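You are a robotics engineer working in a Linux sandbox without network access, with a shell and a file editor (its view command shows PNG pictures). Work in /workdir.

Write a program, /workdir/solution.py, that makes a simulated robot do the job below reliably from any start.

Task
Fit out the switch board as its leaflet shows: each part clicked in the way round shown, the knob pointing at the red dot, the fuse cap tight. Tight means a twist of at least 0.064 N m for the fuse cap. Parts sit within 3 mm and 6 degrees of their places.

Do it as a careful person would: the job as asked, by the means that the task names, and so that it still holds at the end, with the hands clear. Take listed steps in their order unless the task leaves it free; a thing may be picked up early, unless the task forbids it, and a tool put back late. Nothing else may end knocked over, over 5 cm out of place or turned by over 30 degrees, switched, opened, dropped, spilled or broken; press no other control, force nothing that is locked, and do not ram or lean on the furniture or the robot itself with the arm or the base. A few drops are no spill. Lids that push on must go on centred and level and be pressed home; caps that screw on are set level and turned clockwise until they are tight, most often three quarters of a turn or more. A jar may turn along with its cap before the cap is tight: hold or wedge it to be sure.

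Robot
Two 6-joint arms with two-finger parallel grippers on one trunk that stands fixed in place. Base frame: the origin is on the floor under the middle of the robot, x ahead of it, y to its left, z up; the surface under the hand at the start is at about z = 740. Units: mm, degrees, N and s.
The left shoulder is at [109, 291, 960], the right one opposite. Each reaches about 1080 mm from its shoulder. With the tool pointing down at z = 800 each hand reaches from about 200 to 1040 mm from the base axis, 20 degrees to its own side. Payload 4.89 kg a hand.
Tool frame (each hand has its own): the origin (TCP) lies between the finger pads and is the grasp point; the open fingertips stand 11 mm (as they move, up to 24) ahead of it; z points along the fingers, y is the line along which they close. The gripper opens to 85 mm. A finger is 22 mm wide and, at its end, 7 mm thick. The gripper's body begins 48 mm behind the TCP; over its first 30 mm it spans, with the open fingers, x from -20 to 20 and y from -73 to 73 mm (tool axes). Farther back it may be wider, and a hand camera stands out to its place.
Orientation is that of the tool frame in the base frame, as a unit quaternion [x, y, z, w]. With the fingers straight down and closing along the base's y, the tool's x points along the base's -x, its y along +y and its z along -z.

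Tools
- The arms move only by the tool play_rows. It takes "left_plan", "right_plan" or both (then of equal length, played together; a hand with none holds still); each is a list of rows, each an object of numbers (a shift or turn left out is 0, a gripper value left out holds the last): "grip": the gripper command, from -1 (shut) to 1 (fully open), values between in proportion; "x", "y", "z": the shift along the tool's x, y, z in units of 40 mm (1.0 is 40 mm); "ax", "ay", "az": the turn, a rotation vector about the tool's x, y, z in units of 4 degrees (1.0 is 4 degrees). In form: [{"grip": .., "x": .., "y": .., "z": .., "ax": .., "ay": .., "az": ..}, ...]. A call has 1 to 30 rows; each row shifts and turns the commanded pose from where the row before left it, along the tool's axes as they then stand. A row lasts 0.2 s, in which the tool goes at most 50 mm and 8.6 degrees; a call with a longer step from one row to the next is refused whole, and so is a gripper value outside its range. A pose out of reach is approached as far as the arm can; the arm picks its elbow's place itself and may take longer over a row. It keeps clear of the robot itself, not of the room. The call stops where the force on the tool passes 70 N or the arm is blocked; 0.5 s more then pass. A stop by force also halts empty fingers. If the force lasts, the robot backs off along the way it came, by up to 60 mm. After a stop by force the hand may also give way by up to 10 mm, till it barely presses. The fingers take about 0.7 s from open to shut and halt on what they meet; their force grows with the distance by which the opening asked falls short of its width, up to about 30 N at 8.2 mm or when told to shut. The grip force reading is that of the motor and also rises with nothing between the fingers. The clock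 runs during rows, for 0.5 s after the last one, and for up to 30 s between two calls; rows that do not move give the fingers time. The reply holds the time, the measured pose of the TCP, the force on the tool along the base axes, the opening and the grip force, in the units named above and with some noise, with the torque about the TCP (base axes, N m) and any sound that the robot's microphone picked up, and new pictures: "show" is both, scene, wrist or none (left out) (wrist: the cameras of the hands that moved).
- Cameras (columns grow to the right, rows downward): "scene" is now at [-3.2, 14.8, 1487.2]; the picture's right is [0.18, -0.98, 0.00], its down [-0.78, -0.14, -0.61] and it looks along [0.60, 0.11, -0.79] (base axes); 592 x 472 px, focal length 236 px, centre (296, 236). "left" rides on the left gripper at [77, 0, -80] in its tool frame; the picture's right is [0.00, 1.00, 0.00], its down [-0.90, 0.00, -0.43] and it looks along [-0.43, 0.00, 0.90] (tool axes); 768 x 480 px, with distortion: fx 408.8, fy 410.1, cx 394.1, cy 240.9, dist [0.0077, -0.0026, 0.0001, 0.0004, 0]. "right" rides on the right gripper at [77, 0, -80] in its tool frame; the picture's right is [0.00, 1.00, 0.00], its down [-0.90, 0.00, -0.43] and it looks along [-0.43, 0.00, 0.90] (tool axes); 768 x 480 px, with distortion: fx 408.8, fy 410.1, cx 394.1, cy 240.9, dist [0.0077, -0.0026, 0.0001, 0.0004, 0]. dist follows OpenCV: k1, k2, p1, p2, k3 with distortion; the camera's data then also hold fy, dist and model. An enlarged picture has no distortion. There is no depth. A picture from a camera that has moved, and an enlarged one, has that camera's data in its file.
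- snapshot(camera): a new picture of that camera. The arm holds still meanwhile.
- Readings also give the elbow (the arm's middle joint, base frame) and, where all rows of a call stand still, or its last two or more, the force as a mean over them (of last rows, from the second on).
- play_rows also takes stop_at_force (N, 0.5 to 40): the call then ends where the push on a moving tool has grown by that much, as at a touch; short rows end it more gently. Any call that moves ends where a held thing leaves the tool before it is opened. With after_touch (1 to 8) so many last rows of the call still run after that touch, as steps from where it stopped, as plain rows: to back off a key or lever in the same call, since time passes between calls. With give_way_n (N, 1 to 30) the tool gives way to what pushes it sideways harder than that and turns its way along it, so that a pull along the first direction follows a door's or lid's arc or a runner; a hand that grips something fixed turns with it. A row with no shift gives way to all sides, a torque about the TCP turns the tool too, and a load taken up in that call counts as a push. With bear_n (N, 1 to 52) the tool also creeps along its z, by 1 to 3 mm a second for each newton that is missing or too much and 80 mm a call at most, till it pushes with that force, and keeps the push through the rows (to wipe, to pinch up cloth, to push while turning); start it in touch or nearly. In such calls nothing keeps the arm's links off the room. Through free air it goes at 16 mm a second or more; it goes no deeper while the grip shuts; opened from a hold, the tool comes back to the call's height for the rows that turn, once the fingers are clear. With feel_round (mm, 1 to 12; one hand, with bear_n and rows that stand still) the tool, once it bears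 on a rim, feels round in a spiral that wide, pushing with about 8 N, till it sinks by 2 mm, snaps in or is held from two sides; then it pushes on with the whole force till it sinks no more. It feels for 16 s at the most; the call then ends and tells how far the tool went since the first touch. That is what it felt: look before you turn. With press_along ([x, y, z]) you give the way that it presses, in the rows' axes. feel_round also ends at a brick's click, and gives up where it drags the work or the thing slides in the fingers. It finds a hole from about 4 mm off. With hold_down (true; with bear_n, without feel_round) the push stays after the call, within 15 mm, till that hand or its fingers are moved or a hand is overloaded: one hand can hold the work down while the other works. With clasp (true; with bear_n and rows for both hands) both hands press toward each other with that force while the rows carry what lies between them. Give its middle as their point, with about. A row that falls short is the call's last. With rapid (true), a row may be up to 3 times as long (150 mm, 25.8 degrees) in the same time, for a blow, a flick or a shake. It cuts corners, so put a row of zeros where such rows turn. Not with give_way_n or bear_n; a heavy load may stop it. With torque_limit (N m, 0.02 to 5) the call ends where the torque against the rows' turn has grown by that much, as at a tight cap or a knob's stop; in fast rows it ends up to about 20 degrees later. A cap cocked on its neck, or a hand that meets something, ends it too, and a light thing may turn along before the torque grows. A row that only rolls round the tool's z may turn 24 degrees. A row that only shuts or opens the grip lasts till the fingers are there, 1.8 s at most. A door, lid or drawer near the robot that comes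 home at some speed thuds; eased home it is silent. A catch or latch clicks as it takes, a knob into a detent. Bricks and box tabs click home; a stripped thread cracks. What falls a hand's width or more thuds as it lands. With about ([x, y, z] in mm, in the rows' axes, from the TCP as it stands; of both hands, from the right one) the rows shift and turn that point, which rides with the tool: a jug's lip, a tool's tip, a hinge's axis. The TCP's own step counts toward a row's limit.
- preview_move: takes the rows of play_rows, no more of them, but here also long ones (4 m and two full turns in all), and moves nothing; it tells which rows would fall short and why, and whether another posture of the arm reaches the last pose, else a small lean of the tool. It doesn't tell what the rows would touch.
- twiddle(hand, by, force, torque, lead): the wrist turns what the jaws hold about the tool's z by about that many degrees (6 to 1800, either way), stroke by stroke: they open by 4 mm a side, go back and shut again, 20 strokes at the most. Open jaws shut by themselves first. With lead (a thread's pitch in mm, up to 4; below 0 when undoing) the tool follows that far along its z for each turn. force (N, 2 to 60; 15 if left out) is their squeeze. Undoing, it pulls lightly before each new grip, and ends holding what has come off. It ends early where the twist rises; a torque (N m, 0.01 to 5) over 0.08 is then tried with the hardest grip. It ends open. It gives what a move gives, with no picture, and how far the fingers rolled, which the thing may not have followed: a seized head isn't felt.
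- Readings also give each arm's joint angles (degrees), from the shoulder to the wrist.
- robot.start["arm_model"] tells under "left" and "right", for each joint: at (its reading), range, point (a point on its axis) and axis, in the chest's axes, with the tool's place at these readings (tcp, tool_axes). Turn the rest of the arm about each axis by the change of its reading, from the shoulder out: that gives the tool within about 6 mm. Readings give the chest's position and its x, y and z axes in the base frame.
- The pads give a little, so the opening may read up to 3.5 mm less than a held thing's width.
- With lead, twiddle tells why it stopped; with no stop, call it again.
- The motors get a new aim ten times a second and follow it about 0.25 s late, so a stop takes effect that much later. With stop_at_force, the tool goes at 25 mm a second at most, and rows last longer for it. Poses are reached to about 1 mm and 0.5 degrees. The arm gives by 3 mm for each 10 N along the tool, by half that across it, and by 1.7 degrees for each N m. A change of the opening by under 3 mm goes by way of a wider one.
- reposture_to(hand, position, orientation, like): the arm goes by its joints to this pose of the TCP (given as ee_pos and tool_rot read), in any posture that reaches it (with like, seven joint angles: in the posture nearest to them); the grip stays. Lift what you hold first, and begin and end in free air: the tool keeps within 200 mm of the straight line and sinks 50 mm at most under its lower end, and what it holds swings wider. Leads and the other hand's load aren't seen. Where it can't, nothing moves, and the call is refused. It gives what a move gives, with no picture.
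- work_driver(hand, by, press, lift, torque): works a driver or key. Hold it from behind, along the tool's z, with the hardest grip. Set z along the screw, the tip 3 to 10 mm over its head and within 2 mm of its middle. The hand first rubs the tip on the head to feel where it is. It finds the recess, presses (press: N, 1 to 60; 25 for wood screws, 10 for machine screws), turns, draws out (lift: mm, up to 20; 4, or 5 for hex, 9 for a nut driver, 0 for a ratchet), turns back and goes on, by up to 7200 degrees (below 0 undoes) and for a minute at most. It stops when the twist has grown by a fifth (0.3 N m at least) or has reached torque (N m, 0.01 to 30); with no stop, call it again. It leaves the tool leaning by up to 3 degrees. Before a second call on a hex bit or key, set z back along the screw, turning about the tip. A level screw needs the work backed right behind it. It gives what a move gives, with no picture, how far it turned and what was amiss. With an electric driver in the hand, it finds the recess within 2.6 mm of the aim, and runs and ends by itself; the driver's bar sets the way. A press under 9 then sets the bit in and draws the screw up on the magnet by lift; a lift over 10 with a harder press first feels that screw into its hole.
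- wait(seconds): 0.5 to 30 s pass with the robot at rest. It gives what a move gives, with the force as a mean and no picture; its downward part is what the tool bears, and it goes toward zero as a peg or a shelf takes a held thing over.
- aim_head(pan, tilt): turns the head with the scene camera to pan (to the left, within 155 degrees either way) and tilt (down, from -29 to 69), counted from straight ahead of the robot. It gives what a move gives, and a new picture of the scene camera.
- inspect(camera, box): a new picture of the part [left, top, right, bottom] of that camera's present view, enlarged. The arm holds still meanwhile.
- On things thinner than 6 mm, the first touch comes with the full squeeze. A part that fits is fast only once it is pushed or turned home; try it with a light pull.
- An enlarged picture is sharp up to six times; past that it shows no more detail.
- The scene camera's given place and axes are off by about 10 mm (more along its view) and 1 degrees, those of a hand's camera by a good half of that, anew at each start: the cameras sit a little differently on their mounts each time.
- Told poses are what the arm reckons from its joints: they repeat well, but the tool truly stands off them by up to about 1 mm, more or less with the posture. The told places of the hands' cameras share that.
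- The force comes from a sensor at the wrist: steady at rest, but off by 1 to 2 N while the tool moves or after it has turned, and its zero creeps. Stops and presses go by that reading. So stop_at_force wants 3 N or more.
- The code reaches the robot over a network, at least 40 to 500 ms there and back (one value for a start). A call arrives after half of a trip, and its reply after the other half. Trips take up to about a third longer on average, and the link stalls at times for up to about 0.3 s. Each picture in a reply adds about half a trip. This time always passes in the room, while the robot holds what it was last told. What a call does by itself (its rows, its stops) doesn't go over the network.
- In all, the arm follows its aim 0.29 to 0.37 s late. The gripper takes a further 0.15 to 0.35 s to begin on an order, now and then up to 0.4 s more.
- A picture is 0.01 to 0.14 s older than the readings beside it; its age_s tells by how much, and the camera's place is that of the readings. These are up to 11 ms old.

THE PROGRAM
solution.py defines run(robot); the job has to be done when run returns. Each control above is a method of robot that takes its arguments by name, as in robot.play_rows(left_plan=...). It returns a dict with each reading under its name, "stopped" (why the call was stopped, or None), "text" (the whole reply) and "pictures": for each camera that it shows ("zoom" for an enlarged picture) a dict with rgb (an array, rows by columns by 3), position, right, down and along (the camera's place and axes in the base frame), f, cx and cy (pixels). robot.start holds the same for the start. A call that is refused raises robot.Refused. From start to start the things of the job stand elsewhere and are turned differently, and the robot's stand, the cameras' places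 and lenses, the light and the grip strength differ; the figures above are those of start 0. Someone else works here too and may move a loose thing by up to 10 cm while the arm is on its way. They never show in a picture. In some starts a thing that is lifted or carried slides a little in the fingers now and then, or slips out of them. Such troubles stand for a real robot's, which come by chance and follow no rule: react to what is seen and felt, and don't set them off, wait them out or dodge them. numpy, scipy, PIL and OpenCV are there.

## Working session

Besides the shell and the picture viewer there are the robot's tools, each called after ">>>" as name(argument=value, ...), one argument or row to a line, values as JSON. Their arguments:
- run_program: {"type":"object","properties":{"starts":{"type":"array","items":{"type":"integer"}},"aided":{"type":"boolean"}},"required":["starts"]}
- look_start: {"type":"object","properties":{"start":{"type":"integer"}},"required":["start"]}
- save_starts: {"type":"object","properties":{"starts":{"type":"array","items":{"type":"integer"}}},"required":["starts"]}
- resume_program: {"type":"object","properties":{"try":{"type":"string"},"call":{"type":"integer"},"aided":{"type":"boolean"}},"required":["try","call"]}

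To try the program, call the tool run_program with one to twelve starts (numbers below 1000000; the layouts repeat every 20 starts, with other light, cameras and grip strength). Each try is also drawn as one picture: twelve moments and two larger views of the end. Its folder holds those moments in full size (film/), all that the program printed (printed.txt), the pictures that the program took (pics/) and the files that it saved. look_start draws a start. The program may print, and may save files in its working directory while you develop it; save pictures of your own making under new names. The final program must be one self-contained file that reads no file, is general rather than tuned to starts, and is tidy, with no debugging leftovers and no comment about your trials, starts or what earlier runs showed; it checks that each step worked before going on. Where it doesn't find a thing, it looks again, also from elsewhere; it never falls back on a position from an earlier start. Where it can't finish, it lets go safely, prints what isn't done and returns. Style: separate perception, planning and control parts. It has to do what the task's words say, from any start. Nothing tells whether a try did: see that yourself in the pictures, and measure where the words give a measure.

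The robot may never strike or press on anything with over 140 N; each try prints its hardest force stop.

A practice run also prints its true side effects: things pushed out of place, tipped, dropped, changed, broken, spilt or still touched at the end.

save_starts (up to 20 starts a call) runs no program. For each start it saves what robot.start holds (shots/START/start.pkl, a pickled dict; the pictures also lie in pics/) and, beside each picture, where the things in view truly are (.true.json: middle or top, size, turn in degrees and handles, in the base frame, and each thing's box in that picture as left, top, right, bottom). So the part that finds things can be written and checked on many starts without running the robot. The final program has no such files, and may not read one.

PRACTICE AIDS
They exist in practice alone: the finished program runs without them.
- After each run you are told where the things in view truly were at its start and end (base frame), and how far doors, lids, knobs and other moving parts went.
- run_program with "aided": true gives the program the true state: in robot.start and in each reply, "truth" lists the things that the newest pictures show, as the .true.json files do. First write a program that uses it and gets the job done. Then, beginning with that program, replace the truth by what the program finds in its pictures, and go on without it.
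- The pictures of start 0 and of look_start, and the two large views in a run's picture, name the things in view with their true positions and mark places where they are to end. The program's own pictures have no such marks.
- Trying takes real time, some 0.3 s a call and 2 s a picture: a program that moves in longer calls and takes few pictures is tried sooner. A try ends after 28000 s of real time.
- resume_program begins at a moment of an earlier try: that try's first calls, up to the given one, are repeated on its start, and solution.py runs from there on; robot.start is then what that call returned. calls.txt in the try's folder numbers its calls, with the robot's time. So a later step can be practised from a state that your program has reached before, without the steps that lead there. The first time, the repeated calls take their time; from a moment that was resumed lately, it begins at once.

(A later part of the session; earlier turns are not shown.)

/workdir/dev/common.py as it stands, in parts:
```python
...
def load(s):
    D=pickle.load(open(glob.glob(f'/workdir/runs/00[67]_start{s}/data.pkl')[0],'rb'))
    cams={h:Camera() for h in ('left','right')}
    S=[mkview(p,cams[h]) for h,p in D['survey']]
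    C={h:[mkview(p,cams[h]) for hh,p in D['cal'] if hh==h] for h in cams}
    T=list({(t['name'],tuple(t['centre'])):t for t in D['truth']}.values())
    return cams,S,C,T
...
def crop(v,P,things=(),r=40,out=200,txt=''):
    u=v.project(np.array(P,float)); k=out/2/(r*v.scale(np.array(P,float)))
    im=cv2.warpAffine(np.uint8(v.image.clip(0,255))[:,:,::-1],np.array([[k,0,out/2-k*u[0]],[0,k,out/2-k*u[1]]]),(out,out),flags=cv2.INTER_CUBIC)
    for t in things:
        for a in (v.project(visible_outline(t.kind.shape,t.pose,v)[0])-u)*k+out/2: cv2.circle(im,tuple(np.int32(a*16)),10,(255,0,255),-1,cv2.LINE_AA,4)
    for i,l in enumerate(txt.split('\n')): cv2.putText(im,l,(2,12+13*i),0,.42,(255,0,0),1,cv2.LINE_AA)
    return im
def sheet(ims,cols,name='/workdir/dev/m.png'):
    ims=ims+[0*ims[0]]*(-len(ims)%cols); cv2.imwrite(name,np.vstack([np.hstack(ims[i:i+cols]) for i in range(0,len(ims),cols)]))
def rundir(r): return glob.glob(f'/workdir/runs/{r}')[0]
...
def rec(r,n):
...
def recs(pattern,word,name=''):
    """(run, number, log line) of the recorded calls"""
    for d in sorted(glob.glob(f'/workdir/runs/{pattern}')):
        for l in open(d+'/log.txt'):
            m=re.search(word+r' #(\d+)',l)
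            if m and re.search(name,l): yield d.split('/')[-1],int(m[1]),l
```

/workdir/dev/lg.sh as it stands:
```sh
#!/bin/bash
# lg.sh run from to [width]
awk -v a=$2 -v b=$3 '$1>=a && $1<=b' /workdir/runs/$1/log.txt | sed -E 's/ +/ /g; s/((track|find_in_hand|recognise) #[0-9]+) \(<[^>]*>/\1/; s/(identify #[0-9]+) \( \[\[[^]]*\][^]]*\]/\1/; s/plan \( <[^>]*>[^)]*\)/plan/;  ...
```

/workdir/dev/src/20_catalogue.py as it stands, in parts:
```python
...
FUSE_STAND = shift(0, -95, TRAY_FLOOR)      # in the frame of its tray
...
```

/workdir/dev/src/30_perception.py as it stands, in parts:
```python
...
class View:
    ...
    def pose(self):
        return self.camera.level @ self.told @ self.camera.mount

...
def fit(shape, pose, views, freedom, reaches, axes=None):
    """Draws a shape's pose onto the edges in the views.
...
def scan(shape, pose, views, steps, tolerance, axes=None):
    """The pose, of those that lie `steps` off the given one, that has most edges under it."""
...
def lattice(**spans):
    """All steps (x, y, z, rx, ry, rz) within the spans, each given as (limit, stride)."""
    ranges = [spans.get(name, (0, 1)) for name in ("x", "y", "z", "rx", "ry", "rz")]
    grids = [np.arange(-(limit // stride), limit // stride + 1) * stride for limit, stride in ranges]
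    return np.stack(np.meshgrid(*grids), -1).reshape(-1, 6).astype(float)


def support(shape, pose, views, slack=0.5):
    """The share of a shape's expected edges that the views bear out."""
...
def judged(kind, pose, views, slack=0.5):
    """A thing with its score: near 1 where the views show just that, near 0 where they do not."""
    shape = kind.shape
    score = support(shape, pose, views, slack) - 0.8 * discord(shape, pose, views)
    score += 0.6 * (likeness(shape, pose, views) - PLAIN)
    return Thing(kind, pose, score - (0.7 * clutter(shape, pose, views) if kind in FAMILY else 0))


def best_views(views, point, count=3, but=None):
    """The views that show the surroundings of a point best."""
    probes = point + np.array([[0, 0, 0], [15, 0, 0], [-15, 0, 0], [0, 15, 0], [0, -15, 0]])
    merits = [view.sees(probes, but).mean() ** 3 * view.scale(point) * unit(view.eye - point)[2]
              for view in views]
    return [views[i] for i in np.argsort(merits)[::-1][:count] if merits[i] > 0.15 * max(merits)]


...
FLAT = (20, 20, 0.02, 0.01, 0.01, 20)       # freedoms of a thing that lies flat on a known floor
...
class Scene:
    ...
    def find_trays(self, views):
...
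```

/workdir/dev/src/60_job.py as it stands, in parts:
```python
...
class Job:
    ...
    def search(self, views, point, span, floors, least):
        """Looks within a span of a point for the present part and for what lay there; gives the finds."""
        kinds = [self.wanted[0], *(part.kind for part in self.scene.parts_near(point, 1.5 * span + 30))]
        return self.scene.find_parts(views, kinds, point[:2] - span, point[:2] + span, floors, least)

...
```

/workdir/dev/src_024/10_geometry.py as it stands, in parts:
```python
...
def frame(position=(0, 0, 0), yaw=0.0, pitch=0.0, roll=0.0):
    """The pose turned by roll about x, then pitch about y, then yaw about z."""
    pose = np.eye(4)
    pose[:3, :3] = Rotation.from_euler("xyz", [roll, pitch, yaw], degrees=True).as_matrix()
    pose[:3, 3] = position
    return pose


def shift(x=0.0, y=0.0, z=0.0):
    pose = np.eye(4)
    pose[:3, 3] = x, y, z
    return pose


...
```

```bash
cd /workdir && sed -n 420,900p dev/src/30_perception.py
```

```text
    return best(fitted(rough.pose @ shift(x=count * PICTURE_PITCH)) for count in range(-3, 4))


def track(thing, views, freedom=FLAT):
    """A large thing drawn onto the views from near its place, scored by its edges."""
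    shape = thing.kind.shape
    scanned = scan(shape, thing.pose, views[:1], lattice(x=(12, 1.5), y=(12, 1.5), rz=(3, 1.5)), 1.5)
    poses = [fit(shape, thing.pose, views, freedom, (1, 0.6, 0.5)),
             fit(shape, scanned, views, freedom, (2, 1, 0.6, 0.5))]
    return best(Thing(thing.kind, pose, support(shape, pose, views), checked=True) for pose in poses)


def confirm_board(board, views):
    """The board as the views show it, or None if it has been moved, even by whole slots."""
    seen = track(board, views)
    rival = max(support(board.kind.shape, seen.pose @ shift(x=slots * SLOT_PITCH), views)
                for slots in (-2, -1, 1, 2))
    if seen.score < rival or apart(seen.pose, board.pose)[0] > 6:
        return None
    return seen if judged(board.kind, seen.pose, views[:1]).score > LIKELY else None


def resting(shape, pitch=0.0, roll=0.0):
    """The pose of a shape that lies, so turned, on the floor z = 0 over the origin."""
    pose = frame(pitch=pitch, roll=roll) @ shift(*-shape.middle)
    return shift(z=-carry(pose, shape.corners)[:, 2].min()) @ pose


def floor_under(point, fixtures):
    """The height of the topmost fixture at a place."""
    heights = TABLE + np.arange(80)
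    column = np.c_[np.tile(point[:2], (len(heights), 1)), heights - 0.5]
    return max([TABLE, *(z for thing in fixtures for z in heights[thing.distance(column) < 0])])


@dataclass(eq=False)
class Family:
    """Small parts of one outline, and the ways they lie as (pitch, roll, period of yaw)."""
    outline: Shape
    kinds: tuple
    turns: tuple
    ways: tuple


FAMILIES = [
    Family(module("", 2).shape, WIDE, (0, 90, 180, 270), ((0, 0, 90), (85, 0, 360), (180, 0, 90))),
    Family(BLANK.shape, NARROW, (0, 180), ((0, 0, 180), (86.4, 0, 360), (0, 83, 360), (180, 0, 180))),
    Family(CAP.shape, (CAP,), (0,), ((0, 0, 0), (90, 0, 360), (180, 0, 0))),
    Family(Shape(KNOB.shape.solids, KNOB.shape.marks[::2]), (KNOB,), tuple(range(0, 360, 10)),
           ((0, 0, 0), (180, 0, 0), (90, 0, 360))),
    Family(FUSE.shape, (FUSE,), (0,), ((90, 0, 180), (0, 0, 0))),
]
FAMILY = {kind: family for family in FAMILIES for kind in family.kinds}


def identify(family, pose, views, freedom=FLAT):
    """Which of a family lies about at a pose, and just how; None if there is no such outline."""
    pose = scan(family.outline, pose, views, lattice(x=(7, 1), y=(7, 1), rz=(4, 4)), 0.8)
    pose = fit(family.outline, pose, views, freedom, (1.5, 1))
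    if support(family.outline, pose, views) < 0.35:
        return None
    options = [(kind, pose @ frame(yaw=turn)) for kind in family.kinds for turn in family.turns
               if turn == 0 or turn not in kind.turns]
    options.sort(key=lambda option: 0.3 * discord(option[0].shape, option[1], views)
                 - likeness(option[0].shape, option[1], views))
    return best(judged(kind, fit(kind.shape, pose, views, freedom, (1.5, 0.8, 0.5)), views)
                for kind, pose in options[:3])


def alike(a, b):
    """Whether two things are of one kind and lie the same way round."""
    return a.kind is b.kind and any(apart(a.pose @ frame(yaw=turn), b.pose)[1] < 20 for turn in a.kind.turns)


def recognise(part, view):
    """A part as one close view shows it, checked if that bears out what was known; None if it is gone."""
    if part.kind is PLATE:
        seen = track(part, [view], PROPPED)
        return seen if seen.score > SURE else None
    seen = identify(FAMILY[part.kind], part.pose, [view])
    if not seen or seen.score < LIKELY:
        return None
    if part.checked and not alike(seen, part):      # several close views outweigh one
        return Thing(part.kind, shift(*(seen.pose - part.pose)[:3, 3]) @ part.pose, part.score, True)
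    seen.checked = part.checked or (alike(seen, part) and seen.score > PLAUSIBLE)
    return seen


def find_in_seat(step, board, views):
    """A step's part if it stands in its seat, however high; or None."""
    family, half = FAMILY.get(step.kind), step.mouth / 2
    outline = family.outline if family else step.kind.shape
    pose = scan(outline, board.pose @ step.seat @ shift(z=half), views, lattice(z=(half + 1, 1)), 0.8)
    part = identify(family, pose, views, PROPPED) if family else track(Thing(step.kind, pose), views, PROPPED)
    off = part and np.linalg.norm((part.pose - pose)[:2, 3])
    return part if part and part.score > (PLAUSIBLE if family else SURE) and off < 3.5 else None


def find_in_hand(load, view):
    """A held thing, given and returned in the tool frame, as it may have slid between the pads."""
    shape, axes = load.kind.shape, view.tool @ shift(z=14)
    spin = 4 if load.kind is KNOB else 0.5
    pose = scan(shape, view.tool @ load.pose, [view], lattice(z=(12, 0.5)), 0.6)
    pose = fit(shape, pose, [view], (0.3, 0.3, 3, 0.5, 2, spin), (1.5, 0.8, 0.5), axes)
    return Thing(load.kind, inverse(view.tool) @ pose, support(shape, pose, [view]))


def overlap(a, b):
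    return min(a.distance(b.middle), b.distance(a.middle)) < 3 or np.linalg.norm(a.middle - b.middle) < 14


def sunk_in(thing, fixtures):
    """Whether a thing would lie within a fixture, as no real one can."""
    points = carry(thing.pose, thing.kind.shape.spots)
    return any(fixture.distance(points).min() < -3.5 for fixture in fixtures)


def distinct(things):
    """The things, best first, without those that overlap a better one."""
    kept = []
    for thing in sorted(things, key=lambda thing: -thing.score):
        if not any(overlap(thing, other) for other in kept):
            kept.append(thing)
    return kept


def find_parts(plan, wanted, fixtures, floors, least):
    """Small parts on the table and the trays, and the first that is wanted on higher floors too.

    Ever rarer ways to lie are tried while any are missing.
    """
    found = []
    for rank, family, floor in itertools.product(range(4), FAMILIES, floors):
        missing = (sum(kind in family.kinds for kind in wanted)
                   - sum(thing.kind in family.kinds and thing.score > SURE for thing in found))
        if missing <= 0 or rank >= len(family.ways) or (floor > LOW_FLOOR and wanted[0] not in family.kinds):
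            continue
        pitch, roll, period = family.ways[rank]
        rest = resting(family.outline, pitch, roll)
        places = plan.places(family.outline, rest, floor, period, 0.2)
        tries = 4 + 2 * missing
        for _, pose in places:
            middle = carry(pose, family.outline.middle)
            rise = floor_under(middle, fixtures) - floor
            if abs(rise) > 5 or any(thing.score > SURE and thing.distance(middle) < 9 for thing in found):
                continue
            thing = identify(family, shift(z=rise) @ pose, best_views(plan.views, middle + 10 * UP))
            if thing and thing.score > least and not sunk_in(thing, fixtures):
                found = distinct([*found, thing])
            tries -= 1
            if not tries:
                break
    return found


def bare_places(plan):
    """The points of a coarse plan that have the table's hue all round."""
    points = plan.points(TABLE)
    flat = points.reshape(-1, 3)
    seen = np.array([view.sees(flat) for view in plan.views])
    hues = np.array([tint(view.colours(flat))[:, 1:] for view in plan.views])
    odd = np.linalg.norm(hues - np.median(hues[seen], axis=0), axis=2) > 0.45
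    bare = (seen & ~odd).sum(0) > 2 * (seen & odd).sum(0)
    return points[ndimage.binary_erosion(bare.reshape(points.shape[:2]), np.ones((5, 5)))]


def find_panel(plan):
    """About where the bare panel stands, or None; it needs no calibrated camera."""
    kind, shape, found = board_after(0), board_after(0).shape, []
    for (_, pose), turn in itertools.product(plan.places(shape, resting(shape), TABLE, 180, 0.05)[:4], (0, 180)):
        views = [max(plan.views, key=lambda view: view.sees(carry(pose, shape.points), but=shape).mean())]
        pose = scan(shape, pose @ frame(yaw=turn), views, lattice(x=(24, 3), y=(24, 3), rz=(4, 2)), 3)
        found.append(judged(kind, fit(shape, pose, views, (20, 20, 15, 2, 2, 20), (6, 4, 2.5, 1.5)), views, 2))
    panel = best(found)
    if panel and panel.score > SURE:
        return Thing(kind, frame((*panel.middle[:2], TABLE), bearing(panel.pose[:3, 0])))
    return None


def sight_panel(view, panel, span):
    """Points of the bare panel's top and their pixels, found within a span of its place; or None."""
    shape = panel.kind.shape
    if view.sees(carry(panel.pose, shape.points), but=shape).mean() < 0.5:
        return None
    steps = lattice(x=(span, 2), y=(span, 2), z=(span - 4, 5), rz=(span / 8, 1.5))
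    pose = fit(shape, scan(shape, panel.pose, [view], steps, 2), [view], (9, 9, 9, 2, 2, 3), (3, 2, 1, 0.6, 0.6))
    points = visible_outline(shape, pose, view)[0]
    points = points[carry(inverse(pose), points)[:, 2] > PANEL_HEIGHT - 1][::4]
    if len(points) < 30 or support(shape, pose, [view]) < 0.65:
        return None
    return view, carry(inverse(pose), points), view.project(points)


def solve_mount(camera, sightings, panel):
    """Sets a camera's mount so that its sightings agree; gives the panel and the misses in pixels."""
    def placed(x):
        return frame((*(panel.pose[:2, 3] + x[6:8]), TABLE), bearing(panel.pose[:3, 0]) + x[8])

    def misses(x):
        camera.mount = motion(x[:6])
        return [(view.project(carry(placed(x), points)) - pixels).ravel() / np.sqrt(len(points))
                for view, points, pixels in sightings]

    x = least_squares(lambda x: np.concatenate([*misses(x), x[:3] / 16, x[3:6] / 2]), np.zeros(9)).x
    return Thing(panel.kind, placed(x)), [np.linalg.norm(miss) for miss in misses(x)]


def calibrate(camera, views, panel, span):
    """Sets a camera's mount and colour balance from its views of the bare panel.

    Gives the panel, or None where the views do not agree.
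    """
    sightings = list(filter(None, (sight_panel(view, panel, span) for view in views)))
    while len(sightings) >= 3:
        placed, misses = solve_mount(camera, sightings, panel)
        if max(misses) < 3:
            bar = carry(placed.pose, [(along, 0, PANEL_HEIGHT) for along in range(-60, 61, 10)])
            grey = np.median(np.vstack([sample(view.image, view.project(bar[view.sees(bar + UP)]))
                                        for view, _, _ in sightings]), axis=0)
            camera.balance = grey.mean() / grey
            return best(judged(panel.kind, placed.pose @ frame(yaw=turn), views, 1) for turn in (0, 180))
        del sightings[np.argmax(misses)]
    camera.mount = np.eye(4)
    return None


class Scene:
    """What is believed to stand where."""

    def __init__(self):
        self.board = self.leaflet = None
        self.trays, self.parts, self.bare = [], [], []

    @property
    def area(self):
        """Two corners of the part of the table where things may lie."""
        x, y = self.leaflet.pose[:2, 3]
        return np.array([x - 660, y - 650]), np.array([x + 100, y + 650])

    @property
    def fixtures(self):
        plates = [part for part in self.parts if part.kind is PLATE]
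        return [thing for thing in (self.board, self.leaflet, *self.trays, *plates) if thing]

    def obstacles(self, but=None, least=LIKELY):
        room = [Thing(TABLE_TOP, shift(z=TABLE))]
        if self.leaflet:
            room += [self.leaflet, Thing(WALL, shift(*self.leaflet.pose[:3, 3]))]
        parts = [part for part in self.parts if part is not but and (part.score > least or part.kind is PLATE)]
        return [thing for thing in (*room, self.board, *self.trays, *parts) if thing]

    def parts_near(self, point, distance):
        """The small parts within a distance of a place, nearest first."""
        def way(part):
            return np.linalg.norm(part.middle[:2] - point[:2])

        return sorted((part for part in self.parts if part.kind is not PLATE and way(part) < distance), key=way)

    def confirm_board(self, views):
        """Whether the views show the board where it was."""
        for view in views:
            view.covers = []
        near = best_views(views, self.board.middle)
        board = confirm_board(self.board, near) if near else None
        self.board = board or self.board
        return bool(board)

    def find_board(self, views):
        """Looks for the board all over the table, unless it is where it was."""
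        if views and not self.confirm_board(views):
            board = find_large(self.board.kind, Plan(views, *self.area, 4), TABLE)
            if board and board.score > PLAUSIBLE:
                self.board = board

    def find_plate(self, views, floors=(TABLE + 16,)):
        for view in views:
            view.covers = [self.leaflet]
        plan = Plan(views, *self.area, 3)
        plate = best(find_large(PLATE, plan, floor, PROPPED, [self.board] if floor < TABLE + PANEL_HEIGHT else [])
                     for floor in floors)
        if not plate or plate.score < SURE:     # it may lean on the board
            plate = best([plate, find_large(PLATE, Plan(views, *self.area, 7), TABLE + 35, PROPPED, rounds=3)])
        if plate and plate.score > LIKELY:
            self.parts = [part for part in self.parts if part.kind is not PLATE] + [plate]

    def find_trays(self, views):
        for view in views:
            view.covers = [thing for thing in self.fixtures if thing not in self.trays]
        plan, plates = Plan(views, *self.area, 3), [part for part in self.parts if part.kind is PLATE]
        first = find_large(MODULE_TRAY, plan, TABLE, others=[self.board, *plates])
        second = first and find_large(PLATE_TRAY, plan, TABLE, others=[self.board, first])
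        self.trays = [tray for tray in (first, second) if tray and tray.score > LIKELY]
        self.bare = bare_places(Plan(views, *self.area, 20))

    def find_parts(self, views, wanted, low, high, floors=(LOW_FLOOR,), least=LIKELY):
        """Replaces the small parts between two corners by those that the views show; gives these."""
        low, high = np.maximum(low, self.area[0]), np.minimum(high, self.area[1])
        for view in views:
            view.covers = self.fixtures
        sought = [kind for kind in wanted if kind is not FUSE or kind is wanted[0]]
        found = find_parts(Plan(views, low - 30, high + 30, 1.5), sought, self.fixtures, floors, least)
        if FUSE in wanted and not any(thing.kind is FUSE for thing in found):
            found += [Thing(FUSE, tray.pose @ FUSE_STAND, SURE) for tray in self.trays if tray.kind is PLATE_TRAY]

        def within(thing):
            return thing.kind is not PLATE and (low <= thing.middle[:2]).all() and (thing.middle[:2] <= high).all()

        found = list(filter(within, found))
        self.parts = found + [part for part in self.parts if not within(part) and (
            part.kind is PLATE or not any(overlap(part, thing) for thing in found))]
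        return found
```

```bash
cd /workdir && grep -E "find_trays" runs/031_start4[0-3]/log.txt | cut -c1-420; dev/lg.sh 031_start40 591 612 200; dev/lg.sh 031_start40 664 690 200; cat dev/common.py dev/sv.py
```

```text
runs/031_start40/log.txt:  51   91.1 find_trays #6 ( (v1 v2 v3 v4 v5 v6 v7 v8 v9 v10 v11 v12 v13 v14 v15 v16 v17 v18 v19 v20 v21 v22)) -> None (<mounting panel [549.1  68.5 740. ] y-185.6 t0.0 s0.97> <leaflet [894.8  79.2 740.3] y-91.9 t0.1 s0.76> <module tray [627.8 339.5 740. ] y89.9 t0.0 s0.83> <plate tray [ 643.6 -225.   740. ] y-89.9 t0.0 s0.71> <face plate [ 706.2 -277.2  756.3] y-264.3 t0.9 s0.67>) cpu3.8
runs/031_start41/log.txt:  51  106.9 find_trays #6 ( (v1 v2 v3 v4 v5 v6 v7 v8 v9 v10 v11 v12 v13 v14 v15 v16 v17 v18 v19 v20 v21 v22)) -> None (<mounting panel [677.6   6.1 740. ] y-93.3 t0.0 s0.98> <leaflet [945.9 -25.4 740.3] y-87.5 t0.2 s0.79> <module tray [678.3 289.7 740. ] y89.9 t0.0 s0.75> <plate tray [ 660.8 -274.3  740. ] y-89.9 t0.0 s0.78> <face plate [ 718.9 -274.4  756.1] y-269.9 t0.4 s0.71>) cpu3.8
runs/031_start42/log.txt:  51  102.3 find_trays #6 ( (v1 v2 v3 v4 v5 v6 v7 v8 v9 v10 v11 v12 v13 v14 v15 v16 v17 v18 v19 v20 v21 v22)) -> None (<mounting panel [628.7  21.4 740. ] y-178.1 t0.0 s0.95> <leaflet [895.3  71.1 740.2] y-89.6 t0.2 s0.80> <module tray [626.8 339.6 740. ] y-269.9 t0.0 s0.86> <plate tray [ 615.3 -233.   740. ] y-91.3 t0.0 s0.60> <face plate [ 696.4 -295.2  755.6] y1.8 t2.0 s0.59>) cpu3.7
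runs/031_start43/log.txt:  51   95.2 find_trays #6 ( (v1 v2 v3 v4 v5 v6 v7 v8 v9 v10 v11 v12 v13 v14 v15 v16 v17 v18 v19 v20 v21 v22)) -> None (<mounting panel [704.6  10.9 740. ] y-89.6 t0.0 s0.96> <leaflet [954.2  11.8 740.2] y-90.2 t0.2 s0.82> <module tray [678.4 289.5 740. ] y-270.0 t0.0 s0.80> <plate tray [ 674.  -277.2  740. ] y-84.4 t0.0 s0.75> <face plate [ 743.5 -327.9  756.1] y-200.3 t1.1 s0.66>) cpu4.5
591 find_parts #99 -> (<socket module [620.2 191.8 772. ] y-14.7 t180.0 s0.41>) TRUE {('socket module', (620.0, 192.0, 756.0), 77.0, 180)} cpu4.5
591 SETBACK no socket module is to be found
591 SETBACK GAVE UP no socket module is to be found
591 >> fit_part ( face plate)
591 plan -> (T(face plate s-1 w23.6 o35.6 [[ 706.3 -276.9 777.8] y95.7 t0.9] [[549.3 67.9 837.6] y174.4 t0.1]) True) 
594 recognise #100 v184) -> <face plate [ 706. -277.2 755.8] y-264.3 t0.8 s0.88> TRUE face plate d[ 0. -0.1 0.3] y-84.0 t1 chkTrue 
594 plan -> (T(face plate s-1 w23.6 o35.6 [[ 706. -276.9 777.2] y95.7 t0.8] [[549.3 67.9 837.6] y174.4 t0.1]) True) 
596 feel (R [[ 706. -276.9 777.2] y95.7 t0.8] 5) -> False at [ 0.7 -0.1 0.6] [-0.2 -0.3 0.2] F[-0.7, -0.6, -0.4] 
597 grasp (R <face plate [-0.2 0. 22. ] y0.0 t180.0 s1.00> 23.60) -> None 23.6 
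598 SETBACK the face plate slipped from the grip [ 706.8 -276.9 754. ]
598 >> recover ( )
606 find_plate #101 ( (v185 v186 v187) (756.00 742.00)) -> None (<face plate [ 708.5 -276.6 755.1] y-264.0 t0.9 s0.73>) cpu2.2
606 >> fit_part ( face plate)
606 plan -> (T(face plate s-1 w23.6 o35.6 [[ 708.5 -276.2 776.5] y96.0 t0.9] [[549.3 67.9 837.6] y174.4 t0.1]) True) 
608 recognise #102 v188) -> <face plate [ 708.4 -277. 755.8] y-264.0 t0.8 s0.88> TRUE face plate d[0.4 0.1 0.3] y-84.0 t1 chkTrue 
608 plan -> (T(face plate s-1 w23.6 o35.6 [[ 708.4 -276.6 777.2] y96.0 t0.8] [[549.3 67.9 837.6] y174.4 t0.1]) True) 
610 feel (R [[ 708.4 -276.6 777.2] y96.0 t0.8] 5) -> False at [-0.5 -0.1 0.7] [-0.2 -0. -0.2] F[0.3, 0.6, -1.0] 
611 grasp (R <face plate [-0. 0. 22.1] y0.0 t180.0 s1.00> 23.60) -> None 23.6 
612 DROP -1 21
664 press ( R face plate) -> -0.19 
664 >> fit_part ( fuse)
664 plan -> (T(fuse s-1 w6.2 o18.2 [[ 548.6 -225.1 784.1] y135.1 t0.0] [[608.4 97.7 848.3] y129.3 t0.1]) True) 
666 recognise #109 v197) -> <fuse [ 542.4 -224.2 744. ] y-101.0 t0.0 s0.37> TRUE white fuse d[ 9.4 0.8 -0. ] y-90.0 t0 chkFalse 
666 >> inspect ( <fuse [ 542.4 -224.2 744. ] y-101.0 t0.0 s0.37>)
672 find_parts #110 -> (<fuse [ 548.6 -225.1 744. ] y-89.9 t0.0 s0.55>) TRUE {('fuse cap', (530.0, -336.0, 753.0), -171.0, 0), ('fuse holder', (609.0, 98.0, 794.0), 174.0, 0), ('white fuse', (533.0, -
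672 plan -> (T(fuse s-1 w6.2 o18.2 [[ 548.6 -225.1 784.1] y60.1 t0.0] [[608.4 97.7 848.3] y54.3 t0.1]) True) 
674 recognise #111 v201) -> None chkNone 
674 SETBACK the fuse is not where it was seen [ 548.6 -225.1 760. ]
674 >> recover ( )
681 find_parts #112 -> (<regulator knob [ 428.1 -148.2 740. ] y-143.2 t0.0 s0.86> <fuse cap [ 530.5 -335.9 744. ] y3.6 t0.0 s0.64> <fuse [ 533.2 -225. 744. ] y-4.5 t0.0 s0.48>) TRUE {('fuse cap', (530
681 >> fit_part ( fuse)
681 >> inspect ( <fuse [ 533.2 -225. 744. ] y-4.5 t0.0 s0.48> 0.42)
687 find_parts #113 -> (<fuse [ 548.6 -225.1 744. ] y-89.9 t0.0 s0.55>) TRUE {('fuse cap', (530.0, -336.0, 753.0), -171.0, 0), ('fuse holder', (609.0, 98.0, 794.0), 174.0, 0), ('white fuse', (533.0, -
687 plan -> (T(fuse s-1 w6.2 o18.2 [[ 548.6 -225.1 784.1] y60.1 t0.0] [[608.4 97.7 848.3] y54.3 t0.1]) True) 
689 recognise #114 v208) -> None chkNone 
689 SETBACK the fuse is not where it was seen [ 548.6 -225.1 760. ]
689 >> recover ( )
import os
os.environ['OMP_NUM_THREADS']='1'; os.environ['OPENBLAS_NUM_THREADS']='1'
import glob,pickle,time,sys,json
for _f in sorted(glob.glob('/workdir/dev/src/*.py')): exec(compile(open(_f).read(),_f,'exec'))
cv2.setNumThreads(1)
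np.set_printoptions(precision=2,suppress=True,linewidth=170)
NOM=np.eye(4); NOM[:3,:3]=Rotation.from_matrix(np.array([[0,1,0],[-.9027,0,-.4302],[-.4302,0,.9027]]).T).as_matrix(); NOM[:3,3]=[77,0,-80]
def mkview(pic,cam,op=85):
    v=View(pic,cam,np.eye(4),op); v.told_tool=v.told@inverse(NOM); return v
def load(s):
    D=pickle.load(open(glob.glob(f'/workdir/runs/00[67]_start{s}/data.pkl')[0],'rb'))
    cams={h:Camera() for h in ('left','right')}
    S=[mkview(p,cams[h]) for h,p in D['survey']]
    C={h:[mkview(p,cams[h]) for hh,p in D['cal'] if hh==h] for h in cams}
    T=list({(t['name'],tuple(t['centre'])):t for t in D['truth']}.values())
    return cams,S,C,T
def draw(view,things,sc=1):
    im=cv2.resize(np.uint8(view.image.clip(0,255))[:,:,::-1],None,fx=sc,fy=sc,interpolation=cv2.INTER_CUBIC)
    for t in things:
        P,Tn,L=visible_outline(t.kind.shape,t.pose,view)
        for a,b in zip((view.project(P-Tn*L[:,None]*.25)+.5)*sc-.5,(view.project(P+Tn*L[:,None]*.25)+.5)*sc-.5):
            cv2.line(im,tuple(np.int32(a*16)),tuple(np.int32(b*16)),(255,0,255),1,cv2.LINE_AA,4)
    return im
def cmp(t,T):
    g=min((g for g in T if 'size' in g and (max(g['size'])>100)==(t.kind.shape.radius>60) and ('tray' in g['name'])==('tray' in t.kind.name)),key=lambda g:np.linalg.norm(t.middle-g['centre']))
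    dy=min((wrap(bearing(t.pose[:3,0])-g['yaw']+k) for k in t.kind.turns),key=abs)
    return g,t.middle-g['centre'],dy
KINDS={k.name:k for k in NARROW+WIDE+(CAP,KNOB,PLATE)}; KINDS['white fuse']=FUSE
def truth_thing(g):
    k=KINDS[g['name']]; return Thing(k,frame((*g['centre'][:2],g['foot_top_z'][0]),g['yaw']))
def prep(s):
    cams,S,C,T=load(s); f=f'/tmp/prep{s}.pkl'
    if not os.path.exists(f):
        panel=find_large(board_after(0),Plan(S,(300,-400),(1000,400),4),740)
        for h in cams: p=calibrate(cams[h],C[h],panel)
        L=[p,find_large(PLATE,Plan(S,(280,-650),(1100,650),3),756,PROPPED),find_leaflet(S[:4])]
        for v in S: v.covers=L[:3]
        plan=Plan(S,(280,-650),(1100,650),3)
        L+=[find_large(MODULE_TRAY,plan,740,others=L[:2])]; L+=[find_large(PLATE_TRAY,plan,740,others=[p,L[3]])]
        pickle.dump(({h:c.__dict__ for h,c in cams.items()},[t.pose for t in L]),open(f,'wb'))
    cd,ps=pickle.load(open(f,'rb'))
    for h in cams: cams[h].__dict__.update(cd[h])
    L=[Thing(k,p) for k,p in zip((board_after(0),PLATE,LEAFLET,MODULE_TRAY,PLATE_TRAY),ps)]
    for v in S: v.covers=L[:3]
    return S,L,T
def crop(v,P,things=(),r=40,out=200,txt=''):
    u=v.project(np.array(P,float)); k=out/2/(r*v.scale(np.array(P,float)))
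    im=cv2.warpAffine(np.uint8(v.image.clip(0,255))[:,:,::-1],np.array([[k,0,out/2-k*u[0]],[0,k,out/2-k*u[1]]]),(out,out),flags=cv2.INTER_CUBIC)
    for t in things:
        for a in (v.project(visible_outline(t.kind.shape,t.pose,v)[0])-u)*k+out/2: cv2.circle(im,tuple(np.int32(a*16)),10,(255,0,255),-1,cv2.LINE_AA,4)
    for i,l in enumerate(txt.split('\n')): cv2.putText(im,l,(2,12+13*i),0,.42,(255,0,0),1,cv2.LINE_AA)
    return im
def sheet(ims,cols,name='/workdir/dev/m.png'):
    ims=ims+[0*ims[0]]*(-len(ims)%cols); cv2.imwrite(name,np.vstack([np.hstack(ims[i:i+cols]) for i in range(0,len(ims),cols)]))
def rundir(r): return glob.glob(f'/workdir/runs/{r}')[0]
def getview(r,idx,cam=None):
    p,told,op,truth=pickle.load(open(f'{rundir(r)}/view_{idx:03d}.pkl','rb')); p=dict(p); p['rgb']=cv2.imdecode(p['rgb'],1)
    v=View(p,cam or Camera(),told,op); v.truth=truth; v.idx=idx; return v
def rec(r,n):
    class U(pickle.Unpickler):
        def persistent_load(s,o):
            if isinstance(o,str): return eval(o)
            if o[0]=='thing': return Thing(*o[1:])
            if o[0]=='camera': c=Camera(); c.__dict__.update(o[1]); return c
            if o[0]=='scene': c=Scene(); c.__dict__.update(o[1]); return c
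            if o[0]=='view':
                c=Camera(); c.__dict__.update(o[2]); v=getview(r,o[1],c); v.covers=o[3]; return v
    return U(open(glob.glob(f'{rundir(r)}/rec_{n:03d}_*')[0],'rb')).load()[0]
def recs(pattern,word,name=''):
    """(run, number, log line) of the recorded calls"""
    for d in sorted(glob.glob(f'/workdir/runs/{pattern}')):
        for l in open(d+'/log.txt'):
            m=re.search(word+r' #(\d+)',l)
            if m and re.search(name,l): yield d.split('/')[-1],int(m[1]),l
exec(open('/workdir/dev/common.py').read())
r=sys.argv[1]; ims=[]
for i in sys.argv[2:]:
    v=getview(r,int(i)); im=np.uint8(v.image)[:,:,::-1]; im=cv2.resize(im,(640,400),interpolation=cv2.INTER_AREA); cv2.putText(im,i,(4,18),0,.6,(255,0,0),2); ims.append(im)
sheet(ims,2 if len(ims)<=4 else 3)
```

```bash
cd /workdir && cat > dev/t30.py <<'E'
exec(open('/workdir/dev/common.py').read())
for r,n,l in recs(sys.argv[1],'find_trays'):
    m=re.search(r'plate tray \[([^\]]*)\] y(\S+) t\S+ s([\d.]+)',l)
    tr={}
    for i in range(1,23):
        try: T=pickle.load(open(f'{rundir(r)}/view_{i:03d}.pkl','rb'))[3]
        except Exception: continue
        for g in T: tr[g['name']+str(g['centre'][1]>0)]=g
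    f=[g for k,g in tr.items() if k.startswith('white fuse')]
    pl=[g for k,g in tr.items() if k.startswith('face plate')]
    if not m: print(r,'no tray'); continue
    if not f: print(r,'no truth'); continue
    P=frame(np.array(m[1].split(),float),float(m[2]))
    d=(P@FUSE_STAND)[:2,3]-f[0]['centre'][:2]
    print(r,int(r.split('start')[1])%20,d.round(1),m[3],'<<<<' if np.abs(d).max()>3 else '')
E
python3 dev/t30.py '02[5-9]*'; python3 dev/t30.py '03*'
```

```text
030_start65 5 [0.6 0.2] 0.81 
031_start40 0 [15.6 -0.2] 0.71 <<<<
031_start41 1 [-17.2   0.5] 0.78 <<<<
031_start42 2 [ 0.3 -0.8] 0.60 
031_start43 3 [ 0.5 -1.5] 0.75 Traceback (most recent call last):
  File "/workdir/dev/t30.py", line 2, in <module>
    for r,n,l in recs(sys.argv[1],'find_trays'):
                 ~~~~^^^^^^^^^^^^^^^^^^^^^^^^^^
  File "<string>", line 72, in recs
FileNotFoundError: [Errno 2] No such file or directory: '/workdir/runs/025_start24/log.txt'
```

```bash
cd /workdir && sed -i "s#        for l in open(d+'/log.txt'):#        for l in (open(d+'/log.txt') if os.path.exists(d+'/log.txt') else []):#" dev/common.py; python3 dev/t30.py '02[2-9]*' | awk '{printf "%s | ", $0; if (NR%3==0) print ""}'; df -h /workdir | tail -1
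```

```text
022_start20 0 [ 0.  -1.1] 0.73  | 022_start21 1 [1.1 0.4] 0.77  | 022_start23 3 [ 3.2 -0.2] 0.71 <<<< | 
022_start27 7 [-0.5  2.1] 0.77  | 023_start24 4 [-3.  0.] 0.68  | 023_start26 6 [0.8 0.5] 0.74  | 
023_start28 8 [1.5 0.6] 0.75  | 023_start31 11 [-0.6  0.2] 0.80  | 023_start34 14 [0.4 0.3] 0.82  | 
023_start36 16 [1.2 0.1] 0.78  | 023_start38 18 [-1.  -1.6] 0.73  | 023_start39 19 [ 0.5 -0.3] 0.84  | 
024_start40 0 [ 0.8 -0.3] 0.85  | 024_start41 1 [ 0.7 -0.3] 0.76  | 024_start42 2 [-1.2 -0. ] 0.63  | 
024_start43 3 [1.3 0. ] 0.73  | 024_start45 5 [-0.1  0.2] 0.79  | 024_start47 7 [30.1  2.6] 0.66 <<<< | 
028_start46 6 [ 0.7 -0.8] 0.84  | 028_start49 9 [-1.  -3.3] 0.62 <<<< | 028_start50 10 [ 0.1 -2.3] 0.72  | 
028_start52 12 [-0.7  0.5] 0.79  | 028_start53 13 [0.4 0.5] 0.86  | 028_start55 15 [0.3 0.3] 0.82  | 
028_start57 17 [ 1.  -0.7] 0.79  | 028_start58 18 [ 0.3 -3.2] 0.76 <<<< | 029_start44 4 [-1.8  1.1] 0.68  | 
029_start48 8 [1.  0.2] 0.76  | 029_start51 11 [-0.3 -0.7] 0.71  | 029_start54 14 [0.9 0. ] 0.80  | 
029_start56 16 [-4.1 -2.7] 0.73 <<<< | 029_start57 17 [ 1. -1.] 0.82  | 029_start59 19 [-1.4 -0.1] 0.74  | 
029_start60 0 [-2.6 -0.2] 0.67  | 029_start61 1 [ 0.3 -0.2] 0.78  | 029_start62 2 [ 0.4 -0.1] 0.65  | 
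029_start63 3 [2.6 1.5] 0.68  | 029_start65 5 [0.5 0.3] 0.81  | /dev/vda        252G  6.3G   75G   8% /
```

```bash
cd /workdir && cat > dev/t31.py <<'E'
exec(open('/workdir/dev/common.py').read())
ims=[]
for r in ['031_start40','031_start41','024_start47']:
    (sc,views),k=rec(r,6),None
    sc.find_trays(views)
    t=sc.trays[-1]; print(t.pose[:3,3],t.score)
    vs=best_views(views,t.middle,4,but=t.kind.shape)
    ims+=[crop(v,t.middle,[t],170,400,f'{r} {v.idx}') for v in vs]
    for dx in range(-32,33,8):
        p=fit(t.kind.shape,t.pose@shift(y=dx),vs,FLAT,(4,2.5,1.5)); print('  ',dx,p[:2,3],round(support(t.kind.shape,p,vs,2),3),round(support(t.kind.shape,p,vs,1),3),round(judged(t.kind,p,vs,2).score,3))
    p=scan(t.kind.shape,t.pose,vs,lattice(x=(36,2),y=(36,2)),1.5); print('scan',p[:2,3])
sheet(ims,4)
E
python3 dev/t31.py
```

```text
[ 643.65 -225.02  739.99] 0.6985065544904167
   -32 [ 610.85 -224.98] 0.712 0.63 0.599
   -24 [ 621.6 -225. ] 0.82 0.694 0.722
   -16 [ 628.42 -225.03] 0.961 0.87 0.861
   -8 [ 634.12 -225.03] 0.876 0.786 0.766
   0 [ 643.62 -225.03] 0.808 0.701 0.699
   8 [ 650.12 -225.03] 0.728 0.607 0.613
   16 [ 658.75 -225.05] 0.71 0.614 0.585
   24 [ 666.31 -225.03] 0.655 0.575 0.523
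   32 [ 675.2  -225.06] 0.613 0.538 0.479
scan [ 627.65 -225.02]
[ 679.31 -274.35  739.97] 0.7711603205063782
   -32 [ 647.4  -274.66] 0.676 0.533 0.532
   -24 [ 654.18 -274.65] 0.684 0.538 0.525
   -16 [ 661.27 -274.59] 0.723 0.572 0.566
   -8 [ 671.74 -274.6 ] 0.813 0.644 0.663
   0 [ 678.81 -274.57] 0.888 0.731 0.76
   8 [ 685.21 -274.55] 0.781 0.596 0.638
   16 [ 694.38 -274.55] 0.658 0.502 0.51
   24 [ 704.8  -274.65] 0.666 0.509 0.494
   32 [ 710.64 -274.5 ] 0.623 0.468 0.455
scan [ 679.31 -274.35]
[ 758.11 -222.17  739.97] 0.6553274062751303
   -32 [ 726.05 -222.31] 0.639 0.519 0.472
   -24 [ 733.51 -222.26] 0.61 0.492 0.443
   -16 [ 743.23 -222.2 ] 0.683 0.568 0.515
   -8 [ 752.47 -222.2 ] 0.777 0.621 0.602
   0 [ 758.1  -222.17] 0.815 0.687 0.653
   8 [ 764.26 -222.14] 0.772 0.669 0.591
   16 [ 772.81 -222.13] 0.717 0.597 0.532
   24 [ 782.29 -222.11] 0.637 0.543 0.458
   32 [ 790.11 -222.08] 0.631 0.526 0.453
scan [ 758.11 -222.17]
```

View /workdir/dev/m.png

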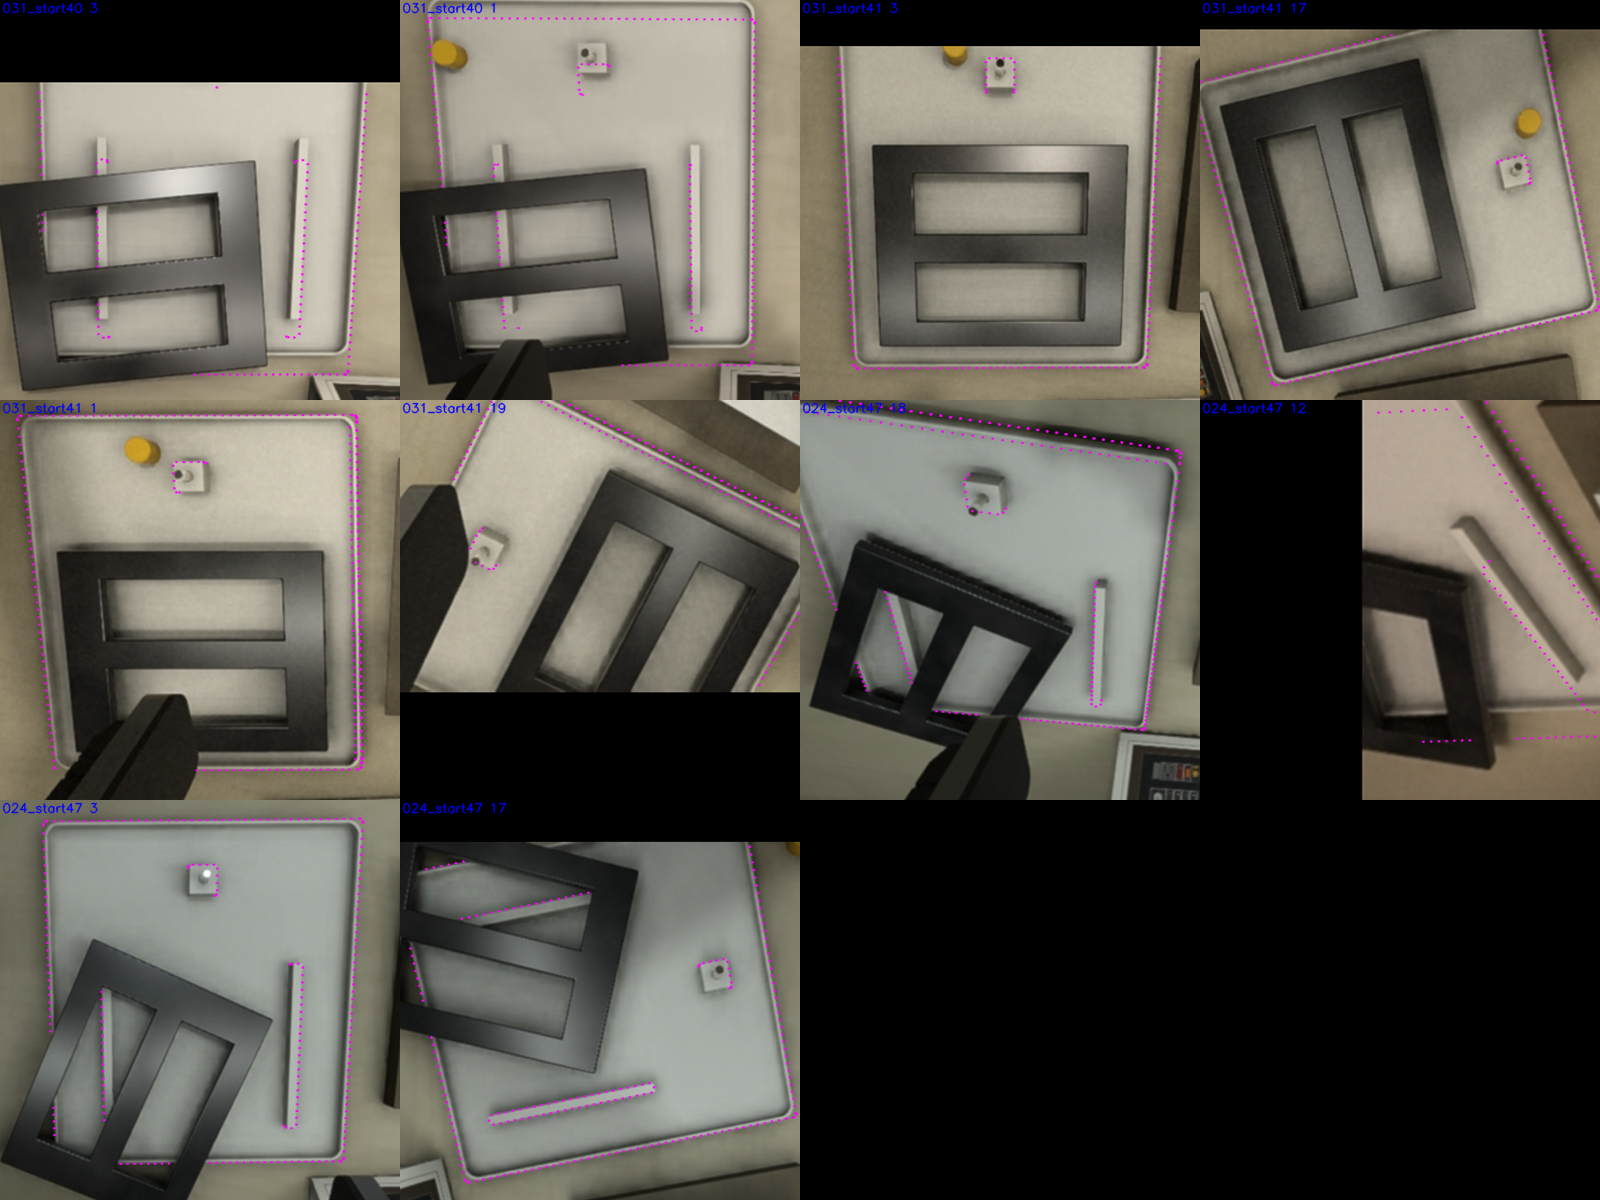

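```bash
cd /workdir && dev/lg.sh 031_start43 565 593 330 | grep -v plan; echo; dev/lg.sh 031_start42 465 560 330 | grep -v plan; grep -h "recognise.*<fuse \[" runs/02[89]*/log.txt | grep -o " s[01]\.[0-9]*>" | sort | tr -d '\n'
```

```text
565 DROP 0 20
566 SETBACK the fuse slipped from the grip [ 578.2 -285.9 784.5]
566 >> recover ( )
573 find_parts #80 -> (<regulator knob [ 483.4 -237.9 740. ] y-52.1 t0.0 s0.90> <fuse cap [ 551.5 -340.7 744. ] y-0.3 t0.0 s0.62> <fuse [ 579.5 -286.5 744. ] y-84.4 t0.0 s0.55>) TRUE {('fuse cap', (552.0, -340.0, 753.0), 53.0, 0), ('white fuse', (548.0, -278.0, 747.0), -34.0, 90), ('fuse holder', (705.0, 69.0, 794.0), -90.0, 0)}
573 >> fit_part ( fuse)
575 recognise #81 v133) -> None chkNone 
575 SETBACK the fuse is not where it was seen [ 579.5 -286.5 760. ]
575 >> recover ( )
582 find_parts #82 -> (<regulator knob [ 483.7 -238. 740. ] y-52.2 t0.0 s0.88> <fuse cap [ 551.8 -340.8 744. ] y-1.7 t0.0 s0.63> <fuse [ 579.5 -286.5 744. ] y-84.4 t0.0 s0.55>) TRUE {('fuse cap', (552.0, -340.0, 753.0), 53.0, 0), ('white fuse', (548.0, -278.0, 747.0), -34.0, 90), ('fuse holder', (705.0, 69.0, 794.0), -90.0, 0)} 
582 >> fit_part ( fuse)
584 recognise #83 v137) -> None chkNone 
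584 SETBACK the fuse is not where it was seen [ 579.5 -286.5 760. ]
584 >> recover ( )
591 find_parts #84 -> (<regulator knob [ 483.2 -237.9 740. ] y-52.2 t0.0 s0.92> <fuse cap [ 551.4 -340.6 744. ] y11.7 t0.0 s0.65> <fuse [ 579.5 -286.5 744. ] y-84.4 t0.0 s0.55>) TRUE {('fuse cap', (552.0, -340.0, 753.0), 53.0, 0), ('white fuse', (548.0, -278.0, 747.0), -34.0, 90), ('fuse holder', (705.0, 69.0, 794.0), -90.0, 0)}
591 >> fit_part ( fuse)
593 recognise #85 v141) -> None chkNone 
593 SETBACK the fuse is not where it was seen [ 579.5 -286.5 760. ]
593 SETBACK GAVE UP the fuse is not where it was seen

465 DROP 12 19
466 SETBACK the fuse slipped from the grip [626.2 -45. 822.8]
466 >> recover ( )
473 track #77 (v129 v130 v128)) -> <P [628.3 21.5 740.2] y-178.2 t0.1 s0.47> TRUE P d[-0.7 -0.5 10.2] y-178.0 t0 
473 confirm_board (<P [628.3 21.1 740.2] y-178.2 t0.1 s1.00> (v129 v130 v128)) -> None 
479 confirm_board (<P [628.3 21.1 740.2] y-178.2 t0.1 s1.00> (v131 v133 v132)) -> <P [628.2 21.1 740.2] y-178.1 t0.0 s0.54> 
479 find_board #78 ( (v131 v132 v133)) -> None <P [628.2 21.1 740.2] y-178.1 t0.0 s0.54> 
485 track #79 (v135 v136 v134)) -> <P [628.3 21.6 740.2] y-178.2 t0.0 s0.47> TRUE P d[-0.7 -0.5 10.2] y-178.0 t0 
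485 confirm_board (<P [628.2 21.1 740.2] y-178.1 t0.0 s0.54> (v135 v136 v134)) -> None 
506 confirm_board (<P [628.2 21.1 740.2] y-178.1 t0.0 s0.54> (v137 v145 v144)) -> None 
506 find_board #80 ( (v137 v138 v139 v140 v141 v142 v143 v144 v145 v146)) -> None <P [628.2 21.1 740.2] y-178.1 t0.0 s0.54> cpu7.2
512 track #81 (v149 v148 v147)) -> <P [628.3 21.4 740.2] y-177.9 t0.1 s0.58> TRUE P d[-0.7 -0.6 10.2] y-178.0 t0 
512 confirm_board (<P [628.2 21.1 740.2] y-178.1 t0.0 s0.54> (v149 v148 v147)) -> None 
512 find_in_seat #82 (fuse <P [628.2 21.1 740.2] y-178.1 t0.0 s0.54> (v147 v148 v149)) -> None 
518 confirm_board (<P [628.2 21.1 740.2] y-178.1 t0.0 s0.54> (v150 v152 v151)) -> None 
518 find_board #83 ( (v150 v151 v152)) -> None <P [628.2 21.1 740.2] y-178.1 t0.0 s0.54> cpu5.8
518 find_parts #84 -> (<regulator knob [ 504.7 -135.5 744. ] y-15.8 t0.0 s0.87> <fuse [651.1 34.1 812.1] y-267.6 t90.0 s0.31>) TRUE {('fuse holder', (684.0, 59.0, 794.0), -178.0, 0), ('white fuse', (684.0, 59.0, 805.0), -123.0, 0), ('fuse cap', (501.0, -268.0, 753.0), 158.0, 0)} cpu3.3
518 >> fit_part ( fuse)
518 >> inspect ( <fuse [651.1 34.1 812.1] y-267.6 t90.0 s0.31> 0.42)
524 find_parts #85 -> () TRUE {('fuse holder', (684.0, 59.0, 794.0), -178.0, 0), ('white fuse', (684.0, 59.0, 805.0), -123.0, 0), ('fuse cap', (501.0, -268.0, 753.0), 158.0, 0)} 
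546 find_parts #86 -> (<regulator knob [ 505. -135.4 744. ] y-16.4 t0.0 s0.87> <fuse cap [ 500.2 -267.9 744. ] y-2.9 t0.0 s0.59> <fuse [ 520.4 -230.8 744. ] y-91.3 t0.0 s0.55>) TRUE {('fuse holder', (684.0, 59.0, 794.0), -178.0, 0), ('white fuse', (684.0, 59.0, 805.0), -123.0, 0), ('fuse cap', (501.0, -268.0, 753.0), 158.0, 0)} 
549 recognise #87 v166) -> None chkNone 
549 SETBACK the fuse is not where it was seen [ 520.4 -230.8 760. ]
549 >> recover ( )
556 confirm_board (<P [628.2 21.1 740.2] y-178.1 t0.0 s0.54> (v167)) -> None 
556 find_board #88 ( (v167 v168 v169)) -> None <P [628.2 21.1 740.2] y-178.1 t0.0 s0.54> cpu2.6
556 find_parts #89 -> (<regulator knob [ 504.7 -135.6 744. ] y-17.1 t0.0 s0.87> <fuse cap [ 500.1 -268. 744. ] y0.1 t0.0 s0.60> <fuse [ 520.4 -230.8 744. ] y-91.3 t0.0 s0.55>) TRUE {('fuse holder', (684.0, 59.0, 794.0), -178.0, 0), ('white fuse', (684.0, 59.0, 805.0), -123.0, 0), ('fuse cap', (501.0, -268.0, 753.0), 158.0, 0)} c
556 >> fit_part ( fuse)
558 recognise #90 v170) -> None chkNone 
558 SETBACK the fuse is not where it was seen [ 520.4 -230.8 760. ]
558 >> recover ( )
 s0.46> s0.47> s0.48> s0.48> s0.51> s0.52> s0.53> s0.54> s0.54> s0.55> s0.55> s0.55> s0.55> s0.55> s0.55> s0.55> s0.55> s0.55> s0.55> s0.55> s0.55> s0.55> s0.55> s0.55> s0.55> s0.55> s0.55> s0.55> s0.56> s0.56> s0.57> s0.57> s0.58> s0.58> s0.63> s0.66>
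```

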